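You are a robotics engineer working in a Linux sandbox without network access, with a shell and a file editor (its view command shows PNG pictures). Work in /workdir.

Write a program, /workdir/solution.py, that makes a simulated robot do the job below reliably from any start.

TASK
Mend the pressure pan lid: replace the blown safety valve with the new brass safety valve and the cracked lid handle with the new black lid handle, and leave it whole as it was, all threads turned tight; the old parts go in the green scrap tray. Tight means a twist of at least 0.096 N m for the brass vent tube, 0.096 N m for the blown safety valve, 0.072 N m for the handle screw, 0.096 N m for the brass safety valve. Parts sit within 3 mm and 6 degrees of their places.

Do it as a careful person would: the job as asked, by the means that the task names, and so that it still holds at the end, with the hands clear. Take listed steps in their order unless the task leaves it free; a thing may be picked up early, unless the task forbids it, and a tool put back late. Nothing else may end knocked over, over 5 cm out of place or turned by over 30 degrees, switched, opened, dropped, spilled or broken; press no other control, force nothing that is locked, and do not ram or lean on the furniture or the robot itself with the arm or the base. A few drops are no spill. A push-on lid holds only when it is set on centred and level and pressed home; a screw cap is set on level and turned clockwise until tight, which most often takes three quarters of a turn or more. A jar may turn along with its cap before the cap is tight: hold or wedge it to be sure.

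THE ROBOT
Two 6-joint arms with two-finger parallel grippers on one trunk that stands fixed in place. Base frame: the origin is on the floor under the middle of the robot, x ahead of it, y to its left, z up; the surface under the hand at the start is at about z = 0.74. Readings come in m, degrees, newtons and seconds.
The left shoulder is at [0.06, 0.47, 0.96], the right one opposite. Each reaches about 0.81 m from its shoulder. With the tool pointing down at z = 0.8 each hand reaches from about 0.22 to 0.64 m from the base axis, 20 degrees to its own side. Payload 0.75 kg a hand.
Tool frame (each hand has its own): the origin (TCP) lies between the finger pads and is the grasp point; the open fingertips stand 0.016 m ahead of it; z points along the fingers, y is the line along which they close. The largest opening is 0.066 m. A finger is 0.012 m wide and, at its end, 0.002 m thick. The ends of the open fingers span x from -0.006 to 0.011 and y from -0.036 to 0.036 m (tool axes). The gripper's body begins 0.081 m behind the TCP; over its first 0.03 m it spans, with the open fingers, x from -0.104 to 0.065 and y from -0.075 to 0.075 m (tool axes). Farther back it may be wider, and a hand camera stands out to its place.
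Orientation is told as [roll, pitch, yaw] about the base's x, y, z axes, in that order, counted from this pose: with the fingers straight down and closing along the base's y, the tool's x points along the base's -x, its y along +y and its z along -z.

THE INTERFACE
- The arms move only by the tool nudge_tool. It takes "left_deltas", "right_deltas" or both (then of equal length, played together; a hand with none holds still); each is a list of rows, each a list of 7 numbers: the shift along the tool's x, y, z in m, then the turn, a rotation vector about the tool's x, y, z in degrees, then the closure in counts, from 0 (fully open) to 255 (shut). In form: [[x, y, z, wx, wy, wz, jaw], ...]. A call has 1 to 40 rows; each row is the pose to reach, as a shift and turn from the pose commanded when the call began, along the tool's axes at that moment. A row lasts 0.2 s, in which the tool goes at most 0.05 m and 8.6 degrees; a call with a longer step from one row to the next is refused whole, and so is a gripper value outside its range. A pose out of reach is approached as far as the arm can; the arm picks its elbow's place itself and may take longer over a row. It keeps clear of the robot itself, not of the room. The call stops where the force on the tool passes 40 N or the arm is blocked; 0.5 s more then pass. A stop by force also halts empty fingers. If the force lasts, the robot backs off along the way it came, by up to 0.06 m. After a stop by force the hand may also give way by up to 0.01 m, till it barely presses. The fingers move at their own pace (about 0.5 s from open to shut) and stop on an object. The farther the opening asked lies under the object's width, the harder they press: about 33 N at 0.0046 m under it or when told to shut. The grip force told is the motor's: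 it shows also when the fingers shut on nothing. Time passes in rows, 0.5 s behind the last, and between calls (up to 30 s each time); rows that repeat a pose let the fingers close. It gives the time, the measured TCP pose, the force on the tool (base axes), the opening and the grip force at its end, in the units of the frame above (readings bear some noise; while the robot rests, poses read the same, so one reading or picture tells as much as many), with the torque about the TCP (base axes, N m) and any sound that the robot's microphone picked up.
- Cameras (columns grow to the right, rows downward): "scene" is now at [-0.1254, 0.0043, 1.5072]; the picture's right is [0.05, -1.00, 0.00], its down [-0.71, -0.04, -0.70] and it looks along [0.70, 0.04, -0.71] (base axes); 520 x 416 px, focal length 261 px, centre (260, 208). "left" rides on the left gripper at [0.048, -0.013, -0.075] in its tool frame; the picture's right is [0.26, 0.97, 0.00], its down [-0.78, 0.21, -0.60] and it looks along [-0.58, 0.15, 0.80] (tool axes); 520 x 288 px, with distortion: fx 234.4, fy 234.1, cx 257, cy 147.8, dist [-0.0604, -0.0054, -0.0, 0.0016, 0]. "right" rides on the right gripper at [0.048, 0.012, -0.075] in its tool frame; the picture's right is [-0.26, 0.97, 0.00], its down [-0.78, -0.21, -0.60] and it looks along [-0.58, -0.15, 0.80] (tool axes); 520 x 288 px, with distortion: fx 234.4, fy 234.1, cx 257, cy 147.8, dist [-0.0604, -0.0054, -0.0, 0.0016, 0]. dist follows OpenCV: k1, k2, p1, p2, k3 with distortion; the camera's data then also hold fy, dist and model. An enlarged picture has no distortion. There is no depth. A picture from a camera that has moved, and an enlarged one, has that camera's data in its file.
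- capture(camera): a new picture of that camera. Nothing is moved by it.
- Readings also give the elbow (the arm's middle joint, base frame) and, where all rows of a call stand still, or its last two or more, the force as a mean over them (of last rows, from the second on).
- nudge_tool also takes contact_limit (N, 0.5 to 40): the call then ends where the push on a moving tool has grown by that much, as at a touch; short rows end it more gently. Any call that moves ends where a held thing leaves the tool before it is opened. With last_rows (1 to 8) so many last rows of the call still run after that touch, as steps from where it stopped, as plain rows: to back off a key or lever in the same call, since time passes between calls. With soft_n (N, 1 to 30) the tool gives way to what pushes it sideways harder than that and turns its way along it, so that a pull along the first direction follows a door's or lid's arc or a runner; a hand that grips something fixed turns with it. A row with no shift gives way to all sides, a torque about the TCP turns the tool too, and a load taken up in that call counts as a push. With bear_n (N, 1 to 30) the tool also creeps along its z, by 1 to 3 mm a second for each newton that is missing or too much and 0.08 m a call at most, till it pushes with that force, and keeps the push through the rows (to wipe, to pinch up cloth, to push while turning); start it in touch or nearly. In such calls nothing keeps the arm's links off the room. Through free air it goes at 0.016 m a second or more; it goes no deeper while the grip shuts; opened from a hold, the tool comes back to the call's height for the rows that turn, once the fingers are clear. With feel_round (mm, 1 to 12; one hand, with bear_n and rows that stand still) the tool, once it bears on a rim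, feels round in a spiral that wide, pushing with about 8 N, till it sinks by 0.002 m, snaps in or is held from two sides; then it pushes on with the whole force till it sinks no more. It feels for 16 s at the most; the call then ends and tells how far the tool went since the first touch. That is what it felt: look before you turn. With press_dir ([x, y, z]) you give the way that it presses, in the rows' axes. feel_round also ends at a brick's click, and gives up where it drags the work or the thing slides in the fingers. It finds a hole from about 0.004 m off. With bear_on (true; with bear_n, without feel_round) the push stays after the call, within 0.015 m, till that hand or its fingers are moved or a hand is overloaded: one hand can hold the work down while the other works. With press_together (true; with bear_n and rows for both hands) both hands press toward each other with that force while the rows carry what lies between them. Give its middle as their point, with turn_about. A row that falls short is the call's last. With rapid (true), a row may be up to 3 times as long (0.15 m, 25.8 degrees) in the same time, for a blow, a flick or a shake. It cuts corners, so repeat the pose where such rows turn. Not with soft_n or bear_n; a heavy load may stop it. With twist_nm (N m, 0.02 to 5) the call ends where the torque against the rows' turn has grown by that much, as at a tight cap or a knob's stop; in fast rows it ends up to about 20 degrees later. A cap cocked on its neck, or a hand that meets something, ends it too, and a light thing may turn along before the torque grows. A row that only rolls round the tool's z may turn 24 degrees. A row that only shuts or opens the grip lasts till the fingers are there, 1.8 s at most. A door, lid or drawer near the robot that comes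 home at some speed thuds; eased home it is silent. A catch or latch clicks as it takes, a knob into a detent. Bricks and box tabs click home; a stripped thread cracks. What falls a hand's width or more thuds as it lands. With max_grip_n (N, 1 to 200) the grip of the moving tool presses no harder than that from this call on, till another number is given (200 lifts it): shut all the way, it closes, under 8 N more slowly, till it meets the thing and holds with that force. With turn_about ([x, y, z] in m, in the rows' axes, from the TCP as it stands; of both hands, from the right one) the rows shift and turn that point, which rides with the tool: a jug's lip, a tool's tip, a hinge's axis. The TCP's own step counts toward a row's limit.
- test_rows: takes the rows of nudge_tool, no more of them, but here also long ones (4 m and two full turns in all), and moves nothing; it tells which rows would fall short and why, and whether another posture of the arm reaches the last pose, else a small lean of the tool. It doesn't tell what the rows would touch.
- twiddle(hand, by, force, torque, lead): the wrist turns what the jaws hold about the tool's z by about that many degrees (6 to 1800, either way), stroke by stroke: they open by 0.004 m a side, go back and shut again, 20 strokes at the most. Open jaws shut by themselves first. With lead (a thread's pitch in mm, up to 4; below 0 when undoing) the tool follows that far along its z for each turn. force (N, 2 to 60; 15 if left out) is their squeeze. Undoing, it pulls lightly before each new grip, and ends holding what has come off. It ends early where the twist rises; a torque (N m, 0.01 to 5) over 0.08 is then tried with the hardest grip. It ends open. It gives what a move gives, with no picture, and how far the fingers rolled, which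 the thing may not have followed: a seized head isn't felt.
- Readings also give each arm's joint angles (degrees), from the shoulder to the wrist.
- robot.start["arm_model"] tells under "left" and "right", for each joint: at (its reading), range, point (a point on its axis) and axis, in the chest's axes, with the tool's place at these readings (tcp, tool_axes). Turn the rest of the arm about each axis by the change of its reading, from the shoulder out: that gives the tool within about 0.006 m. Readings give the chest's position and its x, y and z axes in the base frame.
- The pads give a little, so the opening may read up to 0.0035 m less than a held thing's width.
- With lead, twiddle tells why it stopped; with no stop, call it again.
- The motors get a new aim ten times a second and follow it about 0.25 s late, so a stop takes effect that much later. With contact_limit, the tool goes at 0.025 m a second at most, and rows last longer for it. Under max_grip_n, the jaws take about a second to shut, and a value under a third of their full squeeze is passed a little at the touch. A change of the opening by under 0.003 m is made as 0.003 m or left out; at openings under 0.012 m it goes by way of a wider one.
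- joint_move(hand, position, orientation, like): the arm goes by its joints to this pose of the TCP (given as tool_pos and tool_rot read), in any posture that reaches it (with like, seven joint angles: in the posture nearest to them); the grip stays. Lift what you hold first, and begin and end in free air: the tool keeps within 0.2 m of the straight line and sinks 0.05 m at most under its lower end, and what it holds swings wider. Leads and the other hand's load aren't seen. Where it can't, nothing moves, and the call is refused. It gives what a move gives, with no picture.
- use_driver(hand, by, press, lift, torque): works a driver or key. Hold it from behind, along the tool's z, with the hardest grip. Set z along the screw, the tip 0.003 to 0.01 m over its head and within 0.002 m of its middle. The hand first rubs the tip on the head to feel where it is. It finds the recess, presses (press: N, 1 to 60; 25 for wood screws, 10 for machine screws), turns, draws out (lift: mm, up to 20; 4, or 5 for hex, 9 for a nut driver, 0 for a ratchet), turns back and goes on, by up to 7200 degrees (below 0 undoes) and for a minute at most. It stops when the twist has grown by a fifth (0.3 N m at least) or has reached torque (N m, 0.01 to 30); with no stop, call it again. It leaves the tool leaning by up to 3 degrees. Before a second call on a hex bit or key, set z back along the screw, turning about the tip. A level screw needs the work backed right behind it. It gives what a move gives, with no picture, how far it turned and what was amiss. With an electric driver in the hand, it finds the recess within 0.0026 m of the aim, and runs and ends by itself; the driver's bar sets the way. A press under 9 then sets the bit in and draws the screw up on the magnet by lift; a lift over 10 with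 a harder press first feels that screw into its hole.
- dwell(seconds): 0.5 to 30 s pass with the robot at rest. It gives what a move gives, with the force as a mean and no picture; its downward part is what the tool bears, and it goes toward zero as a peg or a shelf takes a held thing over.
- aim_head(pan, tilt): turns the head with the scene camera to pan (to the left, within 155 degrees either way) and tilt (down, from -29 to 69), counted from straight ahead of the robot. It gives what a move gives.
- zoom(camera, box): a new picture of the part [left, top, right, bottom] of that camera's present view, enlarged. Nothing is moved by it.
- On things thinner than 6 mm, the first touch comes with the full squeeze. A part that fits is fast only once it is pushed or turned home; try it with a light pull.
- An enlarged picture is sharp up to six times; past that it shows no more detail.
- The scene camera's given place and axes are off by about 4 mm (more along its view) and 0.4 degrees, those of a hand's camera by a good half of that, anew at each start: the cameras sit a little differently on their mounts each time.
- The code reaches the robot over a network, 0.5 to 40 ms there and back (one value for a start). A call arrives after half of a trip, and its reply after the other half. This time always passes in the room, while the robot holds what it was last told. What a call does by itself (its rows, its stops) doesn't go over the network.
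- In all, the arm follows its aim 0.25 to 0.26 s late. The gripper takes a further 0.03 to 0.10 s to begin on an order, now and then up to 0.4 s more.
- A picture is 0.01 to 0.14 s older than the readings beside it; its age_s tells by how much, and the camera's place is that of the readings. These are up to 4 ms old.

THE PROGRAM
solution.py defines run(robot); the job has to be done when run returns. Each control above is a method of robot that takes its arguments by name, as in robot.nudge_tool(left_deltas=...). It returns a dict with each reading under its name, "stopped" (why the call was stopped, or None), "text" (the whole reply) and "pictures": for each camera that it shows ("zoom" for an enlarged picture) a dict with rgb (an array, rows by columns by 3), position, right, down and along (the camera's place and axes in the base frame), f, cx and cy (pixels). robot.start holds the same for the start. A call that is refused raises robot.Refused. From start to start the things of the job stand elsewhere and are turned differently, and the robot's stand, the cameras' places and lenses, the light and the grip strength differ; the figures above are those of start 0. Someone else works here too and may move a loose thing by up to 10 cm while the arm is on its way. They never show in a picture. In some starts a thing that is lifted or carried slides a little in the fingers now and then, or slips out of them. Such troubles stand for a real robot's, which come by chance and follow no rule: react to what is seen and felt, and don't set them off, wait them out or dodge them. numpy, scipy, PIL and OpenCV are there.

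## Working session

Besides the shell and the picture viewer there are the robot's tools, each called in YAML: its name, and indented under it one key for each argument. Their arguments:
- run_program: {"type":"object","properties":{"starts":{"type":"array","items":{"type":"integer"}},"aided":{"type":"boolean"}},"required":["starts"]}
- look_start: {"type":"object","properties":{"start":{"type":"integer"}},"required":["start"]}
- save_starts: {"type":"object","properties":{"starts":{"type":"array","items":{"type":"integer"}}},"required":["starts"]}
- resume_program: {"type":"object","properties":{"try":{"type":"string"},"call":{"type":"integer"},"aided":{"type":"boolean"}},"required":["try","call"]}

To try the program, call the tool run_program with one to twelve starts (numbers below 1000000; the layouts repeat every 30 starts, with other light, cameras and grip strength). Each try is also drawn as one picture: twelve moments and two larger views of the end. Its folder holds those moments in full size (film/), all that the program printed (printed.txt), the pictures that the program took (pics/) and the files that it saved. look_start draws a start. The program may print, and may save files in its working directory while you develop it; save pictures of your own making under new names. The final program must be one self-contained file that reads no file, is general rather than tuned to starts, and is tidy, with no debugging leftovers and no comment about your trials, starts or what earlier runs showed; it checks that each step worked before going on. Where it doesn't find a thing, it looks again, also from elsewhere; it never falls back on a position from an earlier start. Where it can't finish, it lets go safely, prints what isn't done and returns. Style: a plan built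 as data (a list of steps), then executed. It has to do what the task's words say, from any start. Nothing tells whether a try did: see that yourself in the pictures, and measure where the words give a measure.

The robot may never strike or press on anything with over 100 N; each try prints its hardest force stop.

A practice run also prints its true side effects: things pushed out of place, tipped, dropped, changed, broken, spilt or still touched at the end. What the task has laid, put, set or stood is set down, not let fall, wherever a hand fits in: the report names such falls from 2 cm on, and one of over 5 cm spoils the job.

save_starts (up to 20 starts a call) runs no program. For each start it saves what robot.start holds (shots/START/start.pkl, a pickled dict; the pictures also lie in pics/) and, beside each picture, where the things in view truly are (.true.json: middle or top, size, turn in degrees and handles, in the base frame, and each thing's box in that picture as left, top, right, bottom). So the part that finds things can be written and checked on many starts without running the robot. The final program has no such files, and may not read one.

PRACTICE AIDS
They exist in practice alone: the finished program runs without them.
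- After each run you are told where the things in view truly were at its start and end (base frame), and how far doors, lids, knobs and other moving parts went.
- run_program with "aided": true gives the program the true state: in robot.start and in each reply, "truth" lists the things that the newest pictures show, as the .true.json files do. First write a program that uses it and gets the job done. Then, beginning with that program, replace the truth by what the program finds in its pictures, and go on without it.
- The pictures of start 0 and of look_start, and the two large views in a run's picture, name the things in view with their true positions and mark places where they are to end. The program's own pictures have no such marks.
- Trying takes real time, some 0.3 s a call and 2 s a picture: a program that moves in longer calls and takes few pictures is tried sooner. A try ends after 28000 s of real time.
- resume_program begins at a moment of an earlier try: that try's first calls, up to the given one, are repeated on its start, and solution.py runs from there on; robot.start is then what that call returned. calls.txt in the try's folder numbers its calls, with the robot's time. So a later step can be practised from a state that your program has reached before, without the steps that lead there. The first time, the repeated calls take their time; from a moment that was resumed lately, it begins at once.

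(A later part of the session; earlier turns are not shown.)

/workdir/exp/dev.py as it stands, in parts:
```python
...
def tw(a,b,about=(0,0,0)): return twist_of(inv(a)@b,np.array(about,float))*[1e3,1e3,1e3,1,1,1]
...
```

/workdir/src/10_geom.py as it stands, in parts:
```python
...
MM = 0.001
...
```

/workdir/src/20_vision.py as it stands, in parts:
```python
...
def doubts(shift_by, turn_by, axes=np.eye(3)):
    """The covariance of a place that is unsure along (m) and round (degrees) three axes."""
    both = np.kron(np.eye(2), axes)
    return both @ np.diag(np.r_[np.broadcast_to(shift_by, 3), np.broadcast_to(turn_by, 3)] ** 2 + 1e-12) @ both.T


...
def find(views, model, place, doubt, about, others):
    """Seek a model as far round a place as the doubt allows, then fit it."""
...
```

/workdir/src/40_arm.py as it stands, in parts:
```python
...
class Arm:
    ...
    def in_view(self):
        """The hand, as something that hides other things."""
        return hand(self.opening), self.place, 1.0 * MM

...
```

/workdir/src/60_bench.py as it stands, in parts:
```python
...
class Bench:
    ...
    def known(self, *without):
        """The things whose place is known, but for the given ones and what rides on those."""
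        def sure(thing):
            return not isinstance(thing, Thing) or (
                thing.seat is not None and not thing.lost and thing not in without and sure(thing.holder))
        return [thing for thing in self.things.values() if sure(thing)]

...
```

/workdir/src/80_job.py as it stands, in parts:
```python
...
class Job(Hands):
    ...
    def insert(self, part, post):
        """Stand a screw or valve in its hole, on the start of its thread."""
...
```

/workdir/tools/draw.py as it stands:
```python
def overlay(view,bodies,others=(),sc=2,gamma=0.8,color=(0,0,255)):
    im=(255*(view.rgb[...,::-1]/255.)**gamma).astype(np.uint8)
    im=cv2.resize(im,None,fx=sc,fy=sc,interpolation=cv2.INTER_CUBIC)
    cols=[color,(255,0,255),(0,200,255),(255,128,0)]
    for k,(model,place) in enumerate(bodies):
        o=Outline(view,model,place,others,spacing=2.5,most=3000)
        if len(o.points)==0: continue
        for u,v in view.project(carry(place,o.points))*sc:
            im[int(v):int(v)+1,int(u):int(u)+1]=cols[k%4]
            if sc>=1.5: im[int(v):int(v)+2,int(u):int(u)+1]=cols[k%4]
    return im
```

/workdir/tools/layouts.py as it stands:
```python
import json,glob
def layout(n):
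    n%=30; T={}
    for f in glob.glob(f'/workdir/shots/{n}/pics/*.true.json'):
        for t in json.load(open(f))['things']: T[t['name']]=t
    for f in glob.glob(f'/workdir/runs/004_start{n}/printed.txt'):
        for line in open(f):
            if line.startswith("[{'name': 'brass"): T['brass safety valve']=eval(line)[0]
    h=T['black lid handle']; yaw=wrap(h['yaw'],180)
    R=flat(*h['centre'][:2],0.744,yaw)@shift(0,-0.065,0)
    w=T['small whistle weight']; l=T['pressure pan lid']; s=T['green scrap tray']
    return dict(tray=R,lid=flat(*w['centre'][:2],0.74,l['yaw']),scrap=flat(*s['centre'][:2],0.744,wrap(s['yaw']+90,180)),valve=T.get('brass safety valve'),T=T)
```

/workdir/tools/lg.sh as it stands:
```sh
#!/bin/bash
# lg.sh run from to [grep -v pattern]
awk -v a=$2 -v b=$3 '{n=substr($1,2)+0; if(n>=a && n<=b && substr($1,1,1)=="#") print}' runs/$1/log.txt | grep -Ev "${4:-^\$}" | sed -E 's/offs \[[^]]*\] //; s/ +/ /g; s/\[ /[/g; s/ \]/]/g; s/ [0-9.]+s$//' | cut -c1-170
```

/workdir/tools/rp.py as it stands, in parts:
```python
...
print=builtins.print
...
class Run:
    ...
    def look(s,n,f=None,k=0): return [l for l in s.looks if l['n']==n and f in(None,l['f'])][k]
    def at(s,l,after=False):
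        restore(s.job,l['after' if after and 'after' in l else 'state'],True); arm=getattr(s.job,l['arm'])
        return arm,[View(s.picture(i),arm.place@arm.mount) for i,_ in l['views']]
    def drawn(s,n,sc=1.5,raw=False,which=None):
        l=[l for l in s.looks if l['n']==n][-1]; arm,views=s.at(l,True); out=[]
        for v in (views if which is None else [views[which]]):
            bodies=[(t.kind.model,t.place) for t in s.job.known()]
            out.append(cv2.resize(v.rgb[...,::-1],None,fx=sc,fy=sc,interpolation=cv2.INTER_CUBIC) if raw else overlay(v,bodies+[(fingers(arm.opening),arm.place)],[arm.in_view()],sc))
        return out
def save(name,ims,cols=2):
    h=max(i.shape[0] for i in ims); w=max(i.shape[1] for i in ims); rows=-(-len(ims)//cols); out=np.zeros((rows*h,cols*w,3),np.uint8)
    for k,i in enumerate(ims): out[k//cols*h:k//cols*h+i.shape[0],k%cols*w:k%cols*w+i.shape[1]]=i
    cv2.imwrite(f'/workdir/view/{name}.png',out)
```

```bash
cd /workdir && for s in 0 5 1; do grep -E "STEP|>>>" runs/024_start$s/log.txt | cut -c1-150; echo; done; cat tools/mock.py
```

```text
#0 STEP 0 find the things t 0.0 real 0
#38 STEP 1 pull the lid within reach t 29.0 real 34
#66 STEP 2 undo the outer screw t 64.2 real 87
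#151 STEP 3 undo the inner screw t 263.0 real 464
#264 STEP 4 stand the inner screw in the rack t 501.1 real 1197
#315 STEP 5 stand the outer screw in the rack t 556.8 real 1293
#364 STEP 6 lay the guard in the repair tray t 617.6 real 1389
#409 STEP 7 lay the cracked handle in the scrap tray t 675.9 real 1463
#438 >>> Setback in 'lay the cracked handle in the scrap tray': the fingers missed the cracked handle
#441 STEP 7 lay the cracked handle in the scrap tray t 728.8 real 1516
#473 >>> Setback in 'lay the cracked handle in the scrap tray': the fingers missed the cracked handle
#476 STEP 7 lay the cracked handle in the scrap tray t 791.8 real 1569
#512 >>> halted; real 1624

#0 STEP 0 find the things t 0.0 real 0
#38 STEP 1 pull the lid within reach t 28.0 real 41
#43 STEP 2 undo the outer screw t 36.8 real 50
#136 >>> Setback in 'undo the outer screw': the outer screw is not free yet
#139 STEP 2 undo the outer screw t 245.8 real 505
#180 STEP 3 undo the inner screw t 303.1 real 613
#259 >>> Setback in 'undo the inner screw': the left arm stopped: stopped in row 3 (left hand): the force on the tool passed its limit at 40 N (the re
#262 STEP 3 undo the inner screw t 417.4 real 975
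#347 STEP 4 stand the inner screw in the rack t 604.6 real 1728
#392 STEP 5 stand the outer screw in the rack t 653.5 real 1793
#444 STEP 6 lay the guard in the repair tray t 719.8 real 1877
#482 STEP 7 lay the cracked handle in the scrap tray t 769.8 real 1930
#514 >>> halted; real 1980

#0 STEP 0 find the things t 0.0 real 0
#39 STEP 1 pull the lid within reach t 31.1 real 44
#73 STEP 2 undo the outer screw t 77.8 real 109
#204 >>> Setback in 'undo the outer screw': the outer screw is not free yet
#207 STEP 2 undo the outer screw t 339.7 real 761
#257 STEP 3 undo the inner screw t 409.9 real 929
#386 >>> Setback in 'undo the inner screw': the left arm stopped: stopped in row 3 (left hand): the force on the tool passed its limit at 40 N (the re
#389 STEP 3 undo the inner screw t 661.8 real 1926
#436 STEP 4 stand the inner screw in the rack t 726.5 real 2091
#502 STEP 5 stand the outer screw in the rack t 806.9 real 2183
#535 >>> halted; real 2245

"""Kinematic mock: runs the plan with perception stubbed out. usage: mock.py layouts..."""
import glob,pickle,time,sys
for f in sorted(glob.glob('/workdir/src/*.py')): exec(compile(open(f).read(),f,'exec'))
exec(open('/workdir/tools/layouts.py').read())
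np.set_printoptions(precision=2,suppress=True,linewidth=200)
class Robot:
    class Refused(Exception): pass
    def __init__(s,n):
        s.start=pickle.load(open(f'/workdir/shots/{n}/start.pkl','rb')); s.now={k:v for k,v in s.start.items() if k!='pictures'}; s.t=0; s.calls=0; s.pics=0
    def nudge_tool(s,**k):
        side='left' if 'left_deltas' in k else 'right'; a=getattr(JOB,side); rows=np.array(k[side+'_deltas'])
        assert 1<=len(rows)<=40,len(rows)
        prev=np.eye(4); base=a.chain.forward(a.aim); q=a.aim
        for r in rows:
            T=pose(r[:3],turn(r[3:6])); d,ang=gap(prev,T); w=turn_of(prev[:3,:3].T@T[:3,:3]); prev=T
            if d>0.05 or (ang>8.6 and not(ang<=24 and np.linalg.norm(w[:2])<0.05 and d<1e-4)): raise RuntimeError(('step too long',d,ang,w))
            c=a.chain.solve(base@T,q); q=c
            j=a.joints if 'j' not in dir() else j
            j=np.clip(j,c-LEAD_UP,c+LEAD_DOWN)
        T=a.chain.forward(j); s.t+=0.2*len(rows)+0.5; s.calls+=1
        s.now[side+'_tool_pos']=T[:3,3]; s.now[side+'_tool_rot']=Rotation.from_matrix(T[:3,:3]@DOWNWARD).as_euler('xyz',degrees=True)
        s.now[side+'_joint angles']=np.insert(j,2,0)
        lead=(c-j)[:3]; wr=a.chain.walk(j)[1][4]
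        s.now[side+'_wrist_force']=np.linalg.lstsq(-np.degrees(a.chain.slopes(j,wr)[:3,:3]).T,lead/SOFTNESS[:3]/(1 if a.touching else 2),rcond=None)[0]
        jaw=rows[-1][6]; s.now[side+'_opening']=np.interp(-jaw,[-255,-210,-200,-150,-80,0],[0,11.8,14,26.9,45.1,66.1])*MM
        if jaw==255: s.now[side+'_opening']=WIDTH[side]
        s.now['stopped']='twist' if 'twist_nm' in k else None
        return dict(s.now)
WIDTH={}
def views(s,point,*spans): JOB.link.robot.pics+=len(spans); return [None]*len(spans)
Arm.views=views; Arm.calibrate=lambda s:None
def sight(s,arm,views,base,point,without=None): arm.learnt_at=arm.joints; base.viewer=arm; return True
def refit(s,arm,views,thing,slacks): thing.viewer=arm; thing.seen=True; return True
Bench.sight=sight; Bench.refit=refit
Job.is_free=lambda s,part,post:(s.withdraw(s.left,part.kind.thread.opening),True)[1]
def locate(s,b):
    s.park(s.left); s.park(s.right)
    l=LAY[{'lid':'lid','repair tray':'tray','scrap tray':'scrap'}[b.name]].copy(); l[2,3]=0.74; b.seat=l
def map_table(s):
    x=s.tray.place[0,3]; s.edges=np.array([[-1,0,x-0.225],[0,1,-s.tray.place[1,3]-0.22],[1,0,-x-0.2]])
def search(s,t):
    v=LAY['valve'] or dict(centre=(0.45,0.57,0.749),yaw=0,tilt=0)
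    R=turn((0,0,v['yaw']))@turn((v['tilt'],0,0)); t.seat=pose(np.array(v['centre'])-R@(0,0,0.0025)+(0,0,0.0005),R); t.lost=False
Job.locate=locate; Job.map_table=map_table; Job.search=search
_seize=Hands.seize
def lean(T): return round(angle_between(T[:3,2],-UP))
def seize(s,arm,thing,c):
    WIDTH[arm.side]=c.grip.width-0.0013; T=thing.place@c.grip.tool
    if V: print('   take',arm.side,thing.name,'cost %.1f'%c.cost,'lean',lean(T),'open',round(c.opening*1e3),'tip',carry(c.grip.tool,TIP)*1e3,'q',arm.posture(T).round())
    _seize(s,arm,thing,c)
Hands.seize=seize
_put=Hands.put
def put(s,arm,thing,spot,c):
    T=spot.place(c.seat)@inv(thing.seat)
    if V: print('   put',arm.side,thing.name,spot.holder and spot.holder.name,c.seat[:3,3]*1e3,round(yaw_of(c.seat)),'cost %.1f'%c.cost,'lean',lean(T),'open',round(c.opening*1e3),'q',arm.posture(T).round())
    else: print(' ',thing.name.split()[0]+thing.name.split()[-1][0],'%.0f/%d'%(c.cost,lean(T)),end='')
    _put(s,arm,thing,spot,c)
Hands.put=put
_eng=Job.engage
def eng(s,part,post,sign): WIDTH['left']=0.017 if part.kind is VALVES else 0.0077; return _eng(s,part,post,sign)
Job.engage=eng
V='-v' in sys.argv
for n in [int(a) for a in sys.argv[1:] if a[0]!='-']:
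    LAY=layout(n); r=Robot(n); JOB=Job(r); t0=time.time(); print(n,end=' ')
    for st in PLAN:
        t=time.time(); L=JOB.lid.seat
        left=execute(JOB,[st])
        if st.skill is Job.pull_in: print('drag',((JOB.lid.seat-L)[:2,3]*1e3).round(),round(yaw_of(JOB.lid.seat)-yaw_of(L)),end=' ')
        if V: print(st.text,'sim',round(r.t),'calls',r.calls,'pics',r.pics,'cpu %.1f'%(time.time()-t))
        if left: print('FAILED',st.text); break
    print(' sim',round(r.t),'cpu',round(time.time()-t0))
```

```bash
cd /workdir && cp -r src src_bak1 && tools/lg.sh 024_start5 262 482 'settle|line_up|plumb|travel|bear|strokes|roll' | awk 'NR<=200' | grep -E "sight|refit|STEP|PUT|TAKE|sink" | cut -c1-140 | tail -75
```

```text
#262 STEP 3 undo the inner screw t 417.4 real 975
#266 sight l lid 0.54 n857 w0 [-0.4 0.4 -0.3 -0. 0. -0.3] at 425 216 y-85.7 TRUE 425 209 760 y-85 t0
#266 refit l inner screw 0.88 n229 w0 moved [0.1 -0.3 0.9 -0.3 0.4 0.] on lid [85.8 -1.2 54.1] y-113 t1 TRUE 431 135 786 y138 t0
#271 sight l lid 0.50 n785 w0 [-0.1 -0.3 -0. -0. 0. 0.2] at 424 216 y-85.5 TRUE 425 209 760 y-85 t0
#271 refit l inner screw 0.89 n158 w0 moved [-0.1 -0.1 0.1 0. -0.3 -0.] on lid [85.7 -1.3 54.2] y-113 t1 TRUE 431 135 786 y138 t0
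#281 sink 2 left 1.5 xyz [431.9 126.7 793.7] F [1.2 -1.6 2.9]
#283 sink 2 left 1.8 xyz [432. 126.6 793.] F [1.7 -1.3 10.2]
#289 sight l lid 0.56 n748 w0 [-0. -0.9 0.2 -0. 0. -0.1] at 424 216 y-85.6 TRUE 424 210 760 y-85 t0
#289 refit l inner screw 0.85 n209 w0 moved [-0.6 -0.4 -0.8 0.9 -1.4 -0.] on lid [85.3 -0.5 54.6] y58 t1 TRUE 431 136 787 y-65 t0
#297 sink 2 left 1.2 xyz [431.1 129. 793.6] F [-3. 2.3 2.2]
#299 sink 2 left 1.3 xyz [431.3 129.2 792.7] F [-3.3 3.2 5.5]
#305 sight l lid 0.45 n636 w0 [1.2 3.6 0.6 0. -0. -0.3] at 428 215 y-85.9 TRUE 427 210 760 y-84 t0
#305 refit l inner screw 0.84 n221 w0 moved [-0.8 -0.2 -1.2 0.8 -1.9 0.] on lid [85.1 -0.3 54.5] y-129 t2 TRUE 434 136 788 y77 t0
#313 sink 1 left 0.2 xyz [434. 127.8 793.] F [-2.7 1.4 1.9]
#315 sink 2 left 0.8 xyz [434. 127.9 792.6] F [-0.7 2.2 4.3]
#321 sight l lid 0.45 n697 w0 [-0.9 1.2 0.1 -0. 0. 1.] at 427 216 y-84.9 TRUE 428 210 760 y-84 t0
#321 refit l inner screw 0.86 n226 w0 moved [-0.4 -0.1 0.4 0.6 -1.3 0.] on lid [85.5 -0.1 56.] y42 t1 TRUE 436 136 790 y-136 t0
#326 sight l lid 0.44 n666 w0 [-0.4 -1. -0.2 -0. 0. 0.9] at 425 216 y-84.0 TRUE 427 211 760 y-84 t0
#326 refit l inner screw 0.84 n225 w0 moved [-0.7 0.3 -0.1 -1.4 -2.1 -0.] on lid [85.2 0.4 56.4] y-89 t2 TRUE 435 137 790 y68 t4
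#336 sink 1 left -0.1 xyz [432.4 130.4 792.7] F [-3.6 4. 2.]
#338 sink 2 left 0.9 xyz [432.2 130.6 792.7] F [-3.7 3.5 4.6]
#347 STEP 4 stand the inner screw in the rack t 604.6 real 1728
#347 TAKE left inner screw cost 0.4 lean 3 open 23 tip [0. 2. -2.] q [42. 40. 78. 0. 61. -45.]
#351 sight l lid 0.53 n970 w0 [-0.7 -2.7 -0.9 -0. 0.1 -1.4] at 425 216 y-85.4 TRUE 426 212 760 y-85 t0
#351 refit l inner screw 0.88 n228 w0 moved [-0.2 0.4 0.4 0.6 0.4 0.] on lid [85.1 0.8 56.8] y-89 t1 TRUE 432 138 790 y79 t0
#358 sight l lid 0.63 n886 w0 [-0.7 -0.5 0.1 0. 0. -0.2] at 425 217 y-85.6 TRUE 426 212 760 y-85 t0
#358 refit l inner screw 0.87 n226 w0 moved [0.2 0.1 0.4 0.7 0.1 0.1] on lid [85.3 0.9 57.1] y-89 t1 TRUE 432 138 790 y79 t0
#364 sink 2 left -0.3 xyz [432.6 129.4 795.4] F [-3.6 3.6 2.4]
#367 refit l inner screw 0.94 n134 w0 moved [0.3 0.2 -0.7 -1.4 0.8 -0.] on left [2.7 0.1 13.] y-90 t1 TRUE 431 139 808 y75 t1
#367 PUT left inner screw repair tray [-70.4 0. 22.] -150 cost 0.4 lean 2 open 23 q [-6. 21. 124. -1. 37. -73.]
#372 sight l repair tray 0.64 n968 w0 [3.9 2.3 1.2 -0.1 -0.5 1.2] at 457 501 y-3.2 TRUE 458 507 760 y-92 t0
#373 refit l inner screw 0.93 n138 w0 moved [0.1 0. -0.2 -0.2 0. 0.] on left [2.7 0.1 12.8] y-90 t0 TRUE 352 491 803 y96 t1
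#381 sight l repair tray 0.76 n642 w0 [-0.3 0.3 -0.2 0.1 0.1 -0.1] at 457 501 y-3.2 TRUE 458 507 760 y-92 t0
#381 refit l inner screw 0.93 n199 w0 moved [-0. -0. 0.1 0.4 0.1 -0.] on left [2.7 0.1 12.9] y-90 t0 TRUE 389 509 772 y98 t1
#384 sink 2 left -2.4 xyz [383.1 504.8 752.4] F [-1.2 0.1 3.8]
#387 sink 2 left 1.3 xyz [383. 505. 745.1] F [-6. -0.1 9.5]
#392 sight l repair tray 0.70 n649 w0 [-3. -0.1 -0.1 0. 0. 0.1] at 455 501 y-3.1 TRUE 455 507 760 y-92 t0
#392 refit l inner screw 0.86 n229 w0 moved [-1.5 -0.7 0.2 0.8 -1. -0.1] on repair tray [-71.2 -0.7 22.2] y-149 t1 TRUE 384 509 755 y98 t1
#392 STEP 5 stand the outer screw in the rack t 653.5 real 1793
#396 sight l lid 0.45 n1066 w0 [-0.7 -1.8 -2. -0.2 0.2 1.5] at 421 217 y-84.1 TRUE 426 212 760 y-85 t0
#396 refit l outer screw 0.81 n227 w0 moved [0.6 -0.2 0.3 -0.3 0.7 0.] on lid [110.3 -0.2 57.7] y-148 t0 TRUE 435 114 790 y-8 t0
#396 TAKE left outer screw cost 1.3 lean 0 open 23 tip [4.3 -2.5 -2.] q [44. 42. 74. -2. 63. 140.]
#400 sight l lid 0.49 n987 w1 [-0.8 -1.2 0.4 0.1 -0.2 -3.3] at 426 218 y-87.3 TRUE 426 212 760 y-85 t0
#400 refit l outer screw 0.84 n228 w0 moved [0.3 1.1 0.2 0. -0. 0.1] on lid [110.7 0.9 57.9] y-148 t0 TRUE 435 114 790 y-8 t0
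#405 sight l lid 0.51 n769 w0 [-0.2 -0.2 0.1 -0. 0. 0.] at 425 218 y-87.3 TRUE 426 212 760 y-85 t0
#405 refit l outer screw 0.72 n220 w0 moved [0.1 0. 0. 0.1 -0.1 0.] on lid [110.7 0.9 57.9] y-148 t0 TRUE 435 114 790 y-8 t0
#413 sink 2 left -0.8 xyz [429.1 114.4 795.7] F [0.1 0.3 1.3]
#416 refit l outer screw 0.88 n147 w0 moved [-0.5 0.1 -0.5 0.4 -0.1 -0.] on left [7. 0. 12.5] y150 t1 TRUE 433 115 812 y-5 t1
#416 PUT left outer screw repair tray [-30.3 0. 22.] 120 cost 0.4 lean 2 open 23 q [-5. 25. 116. -4. 40. 81.]
#421 sight l repair tray 0.76 n721 w0 [0.6 1.1 0.6 0.2 -0.4 0.2] at 454 501 y-3.1 TRUE 455 507 760 y-92 t0
#422 refit l outer screw 0.93 n150 w0 moved [-0. 0. -0. -0.2 -0.1 0.] on left [6.9 0.1 12.5] y150 t0 TRUE 423 507 802 y-12 t1
#429 sight l repair tray 0.83 n589 w0 [-0. 0.5 0.1 0.2 0. -0.] at 454 502 y-3.0 TRUE 455 507 760 y-92 t0
#429 refit l outer screw 0.82 n216 w0 moved [0. -0. -0. 0.1 0. -0.] on left [7. 0.1 12.5] y150 t0 TRUE 424 507 771 y-12 t1
#436 sink 2 left -3.1 xyz [418.5 502.5 751.7] F [-1. -0.8 2.1]
#439 sink 2 left 2.3 xyz [418.5 502.7 746.1] F [-4.1 -1.3 4.8]
#444 sight l repair tray 0.77 n680 w0 [-5.7 -0.4 0.3 0.1 -0. 0.1] at 449 502 y-2.9 TRUE 449 507 760 y-92 t0
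#444 refit l outer screw 0.81 n226 w0 moved [-0.2 -1.1 0.1 -0.3 -0.8 0.] on repair tray [-30.1 -0.6 22.] y119 t1 TRUE 420 507 755 y-13 t0
#444 STEP 6 lay the guard in the repair tray t 719.8 real 1877
#449 sight l lid 0.46 n681 w0 [4. -3. -1. 0.1 0. 3.3] at 418 216 y-83.9 TRUE 425 212 760 y-85 t0
#449 refit l guard 0.72 n488 w0 moved [-3. -0.1 -0.4 -0.7 -0.6 -3.3] on lid [-2.3 5.3 -1.5] y-3 t0 TRUE 432 124 801 y-86 t0
#449 TAKE left guard cost 0.2 lean 1 open 48 tip [124.5 0. 57.] q [46. 44. 70. -2. 65. -43.]
#452 sight l lid 0.57 n450 w0 [-0.3 0.5 0.1 0. -0. 0.5] at 418 216 y-83.7 TRUE 425 212 760 y-85 t0
#452 refit l guard 0.74 n463 w0 moved [0.6 0. -0.4 -0.1 -0.3 -0.3] on lid [-1.4 5.7 -2.3] y-3 t1 TRUE 432 124 801 y-86 t0
#456 sight l lid 0.60 n419 w0 [-0.3 0.3 -0. 0. 0. 0.1] at 418 216 y-83.7 TRUE 425 212 760 y-85 t0
#456 refit l guard 0.65 n453 w0 moved [0.2 0. 0.2 0.2 2.2 -0.1] on lid [-3.2 6.1 1.9] y-3 t1 TRUE 432 124 801 y-86 t0
#462 sink 1 left -0.7 xyz [429.7 95.1 795.9] F [-6.2 5.4 1.8]
#465 refit l guard 0.63 n297 w0 moved [-0. 0.2 -0.9 0.1 1.2 -0.3] on left [126.8 0. 65.3] y179 t2 TRUE 431 125 822 y-86 t0
#465 PUT left guard repair tray [45. 105. -46.] -90 cost 0.2 lean 3 open 48 q [-2. 35. 99. 1. 46. -99.]
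#469 sight l repair tray 0.74 n239 w0 [0.2 2.5 1.7 0.2 -0.3 -0.2] at 449 502 y-3.0 TRUE 449 507 760 y-92 t0
#470 refit l guard 0.72 n300 w0 moved [-0.1 0. -0.3 -0.8 -0.9 0.3] on left [125.9 1.4 66.7] y179 t1 TRUE 459 510 787 y-92 t3
#477 sink 2 left 0.6 xyz [496.3 506.8 743.9] F [-1.1 0.5 5.2]
#482 sight l repair tray 0.82 n234 w0 [-0.2 0. -0.3 -0. 0. -0.] at 449 502 y-3.1 TRUE 449 507 760 y-92 t0
#482 refit l guard 0.81 n461 w0 moved [0.1 0.1 0.2 -0.9 0.4 -0.6] on repair tray [49.3 104.8 -47.] y-90 t0 TRUE 497 511 755 y-92 t0
#482 STEP 7 lay the cracked handle in the scrap tray t 769.8 real 1930
```

```bash
cd /workdir && cat > /tmp/t1.py <<'E'
import sys; sys.path.insert(0,'/workdir/tools')
from rp import *
R=Run('024_start5'); ims=[]
for n in (266,305,326,351,396,405):
    l=R.look(n,'sight'); arm,views=R.at(l,True); J=R.job; lid=J.lid
    out=[]
    for name in ('lid','cracked handle','guard'):
        t=J.things[name]; about=np.array([0.098,0,0.05])
        others=[arm.in_view()]+[(o.kind.model,o.place,1.2*MM) for o in J.known() if o is not t and (o.holder is lid or o is lid)]
        t0=time.time(); f=find(views,t.kind.model,t.place,doubts((1*MM,1*MM,0.3*MM),(0.2,0.2,2)),about,others)
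        out.append('%s %.2f n%d %s sd %s %.1fs'%(name[:5],f.score,f.count,tw(t.place,f.place,about)[[0,1,2,5]],(np.sqrt(np.diag(f.doubt))*[1e3,1e3,1e3,1,1,1])[[0,1,5]].round(2).tolist(),time.time()-t0))
    print(n,' | '.join(out))
    if n in(326,405): ims+=R.drawn(n,1.3)
save('a',ims)
E
python3 /tmp/t1.py
```

```text
266 lid 0.62 n326 [ 0.1 -0.   0.   0.1] sd [0.17, 0.93, 0.56] 0.3s | crack 0.88 n327 [-0.1 -0.5  0.2 -1.9] sd [0.09, 0.07, 0.16] 0.3s | guard 0.95 n195 [ 0.2 -1.6 -0.3 -4.8] sd [0.09, 0.08, 0.25] 0.2s
305 lid 0.58 n293 [-1.2 -0.2 -0.1  1.2] sd [0.2, 0.94, 0.58] 0.4s | crack 0.85 n220 [-2.4 -0.  -0.2 -0. ] sd [0.1, 0.12, 0.21] 0.3s | guard 0.92 n65 [ 0.2  0.5 -0.2 -0.1] sd [0.17, 0.75, 1.06] 0.2s
326 lid 0.65 n282 [-1.2  0.1 -0.  -0.9] sd [0.2, 0.93, 0.57] 0.3s | crack 0.85 n195 [-1.9 -0.1 -0.2 -0.1] sd [0.11, 0.12, 0.2] 0.2s | guard 0.93 n113 [ 0.1 -1.4 -0.2 -1.4] sd [0.14, 0.11, 0.33] 0.1s
351 lid 0.67 n306 [-0.8  0.1  0.1 -1. ] sd [0.17, 0.92, 0.57] 0.3s | crack 0.92 n280 [-1.2  1.   0.1  2.1] sd [0.09, 0.07, 0.15] 0.3s | guard 0.93 n245 [-0.3 -0.1 -0.  -0.1] sd [0.09, 0.06, 0.24] 0.2s
396 lid 0.59 n165 [ 0.8  0.3  0.  -2. ] sd [0.22, 0.94, 0.6] 0.2s | crack 0.80 n297 [-0.8 -0.   0.1  0. ] sd [0.12, 0.08, 0.1] 0.2s | guard 0.76 n549 [-0.  -0.1 -0.3 -3.6] sd [0.07, 0.08, 0.16] 0.2s
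405 lid 0.44 n215 [ 1.7 -0.  -0.1  0.2] sd [0.19, 0.94, 0.57] 0.3s | crack 0.84 n219 [0.7 0.2 0.2 3.1] sd [0.08, 0.09, 0.15] 0.2s | guard 0.75 n375 [-0.2  0.1  0.1 -0.2] sd [0.12, 0.07, 0.16] 0.2s
```

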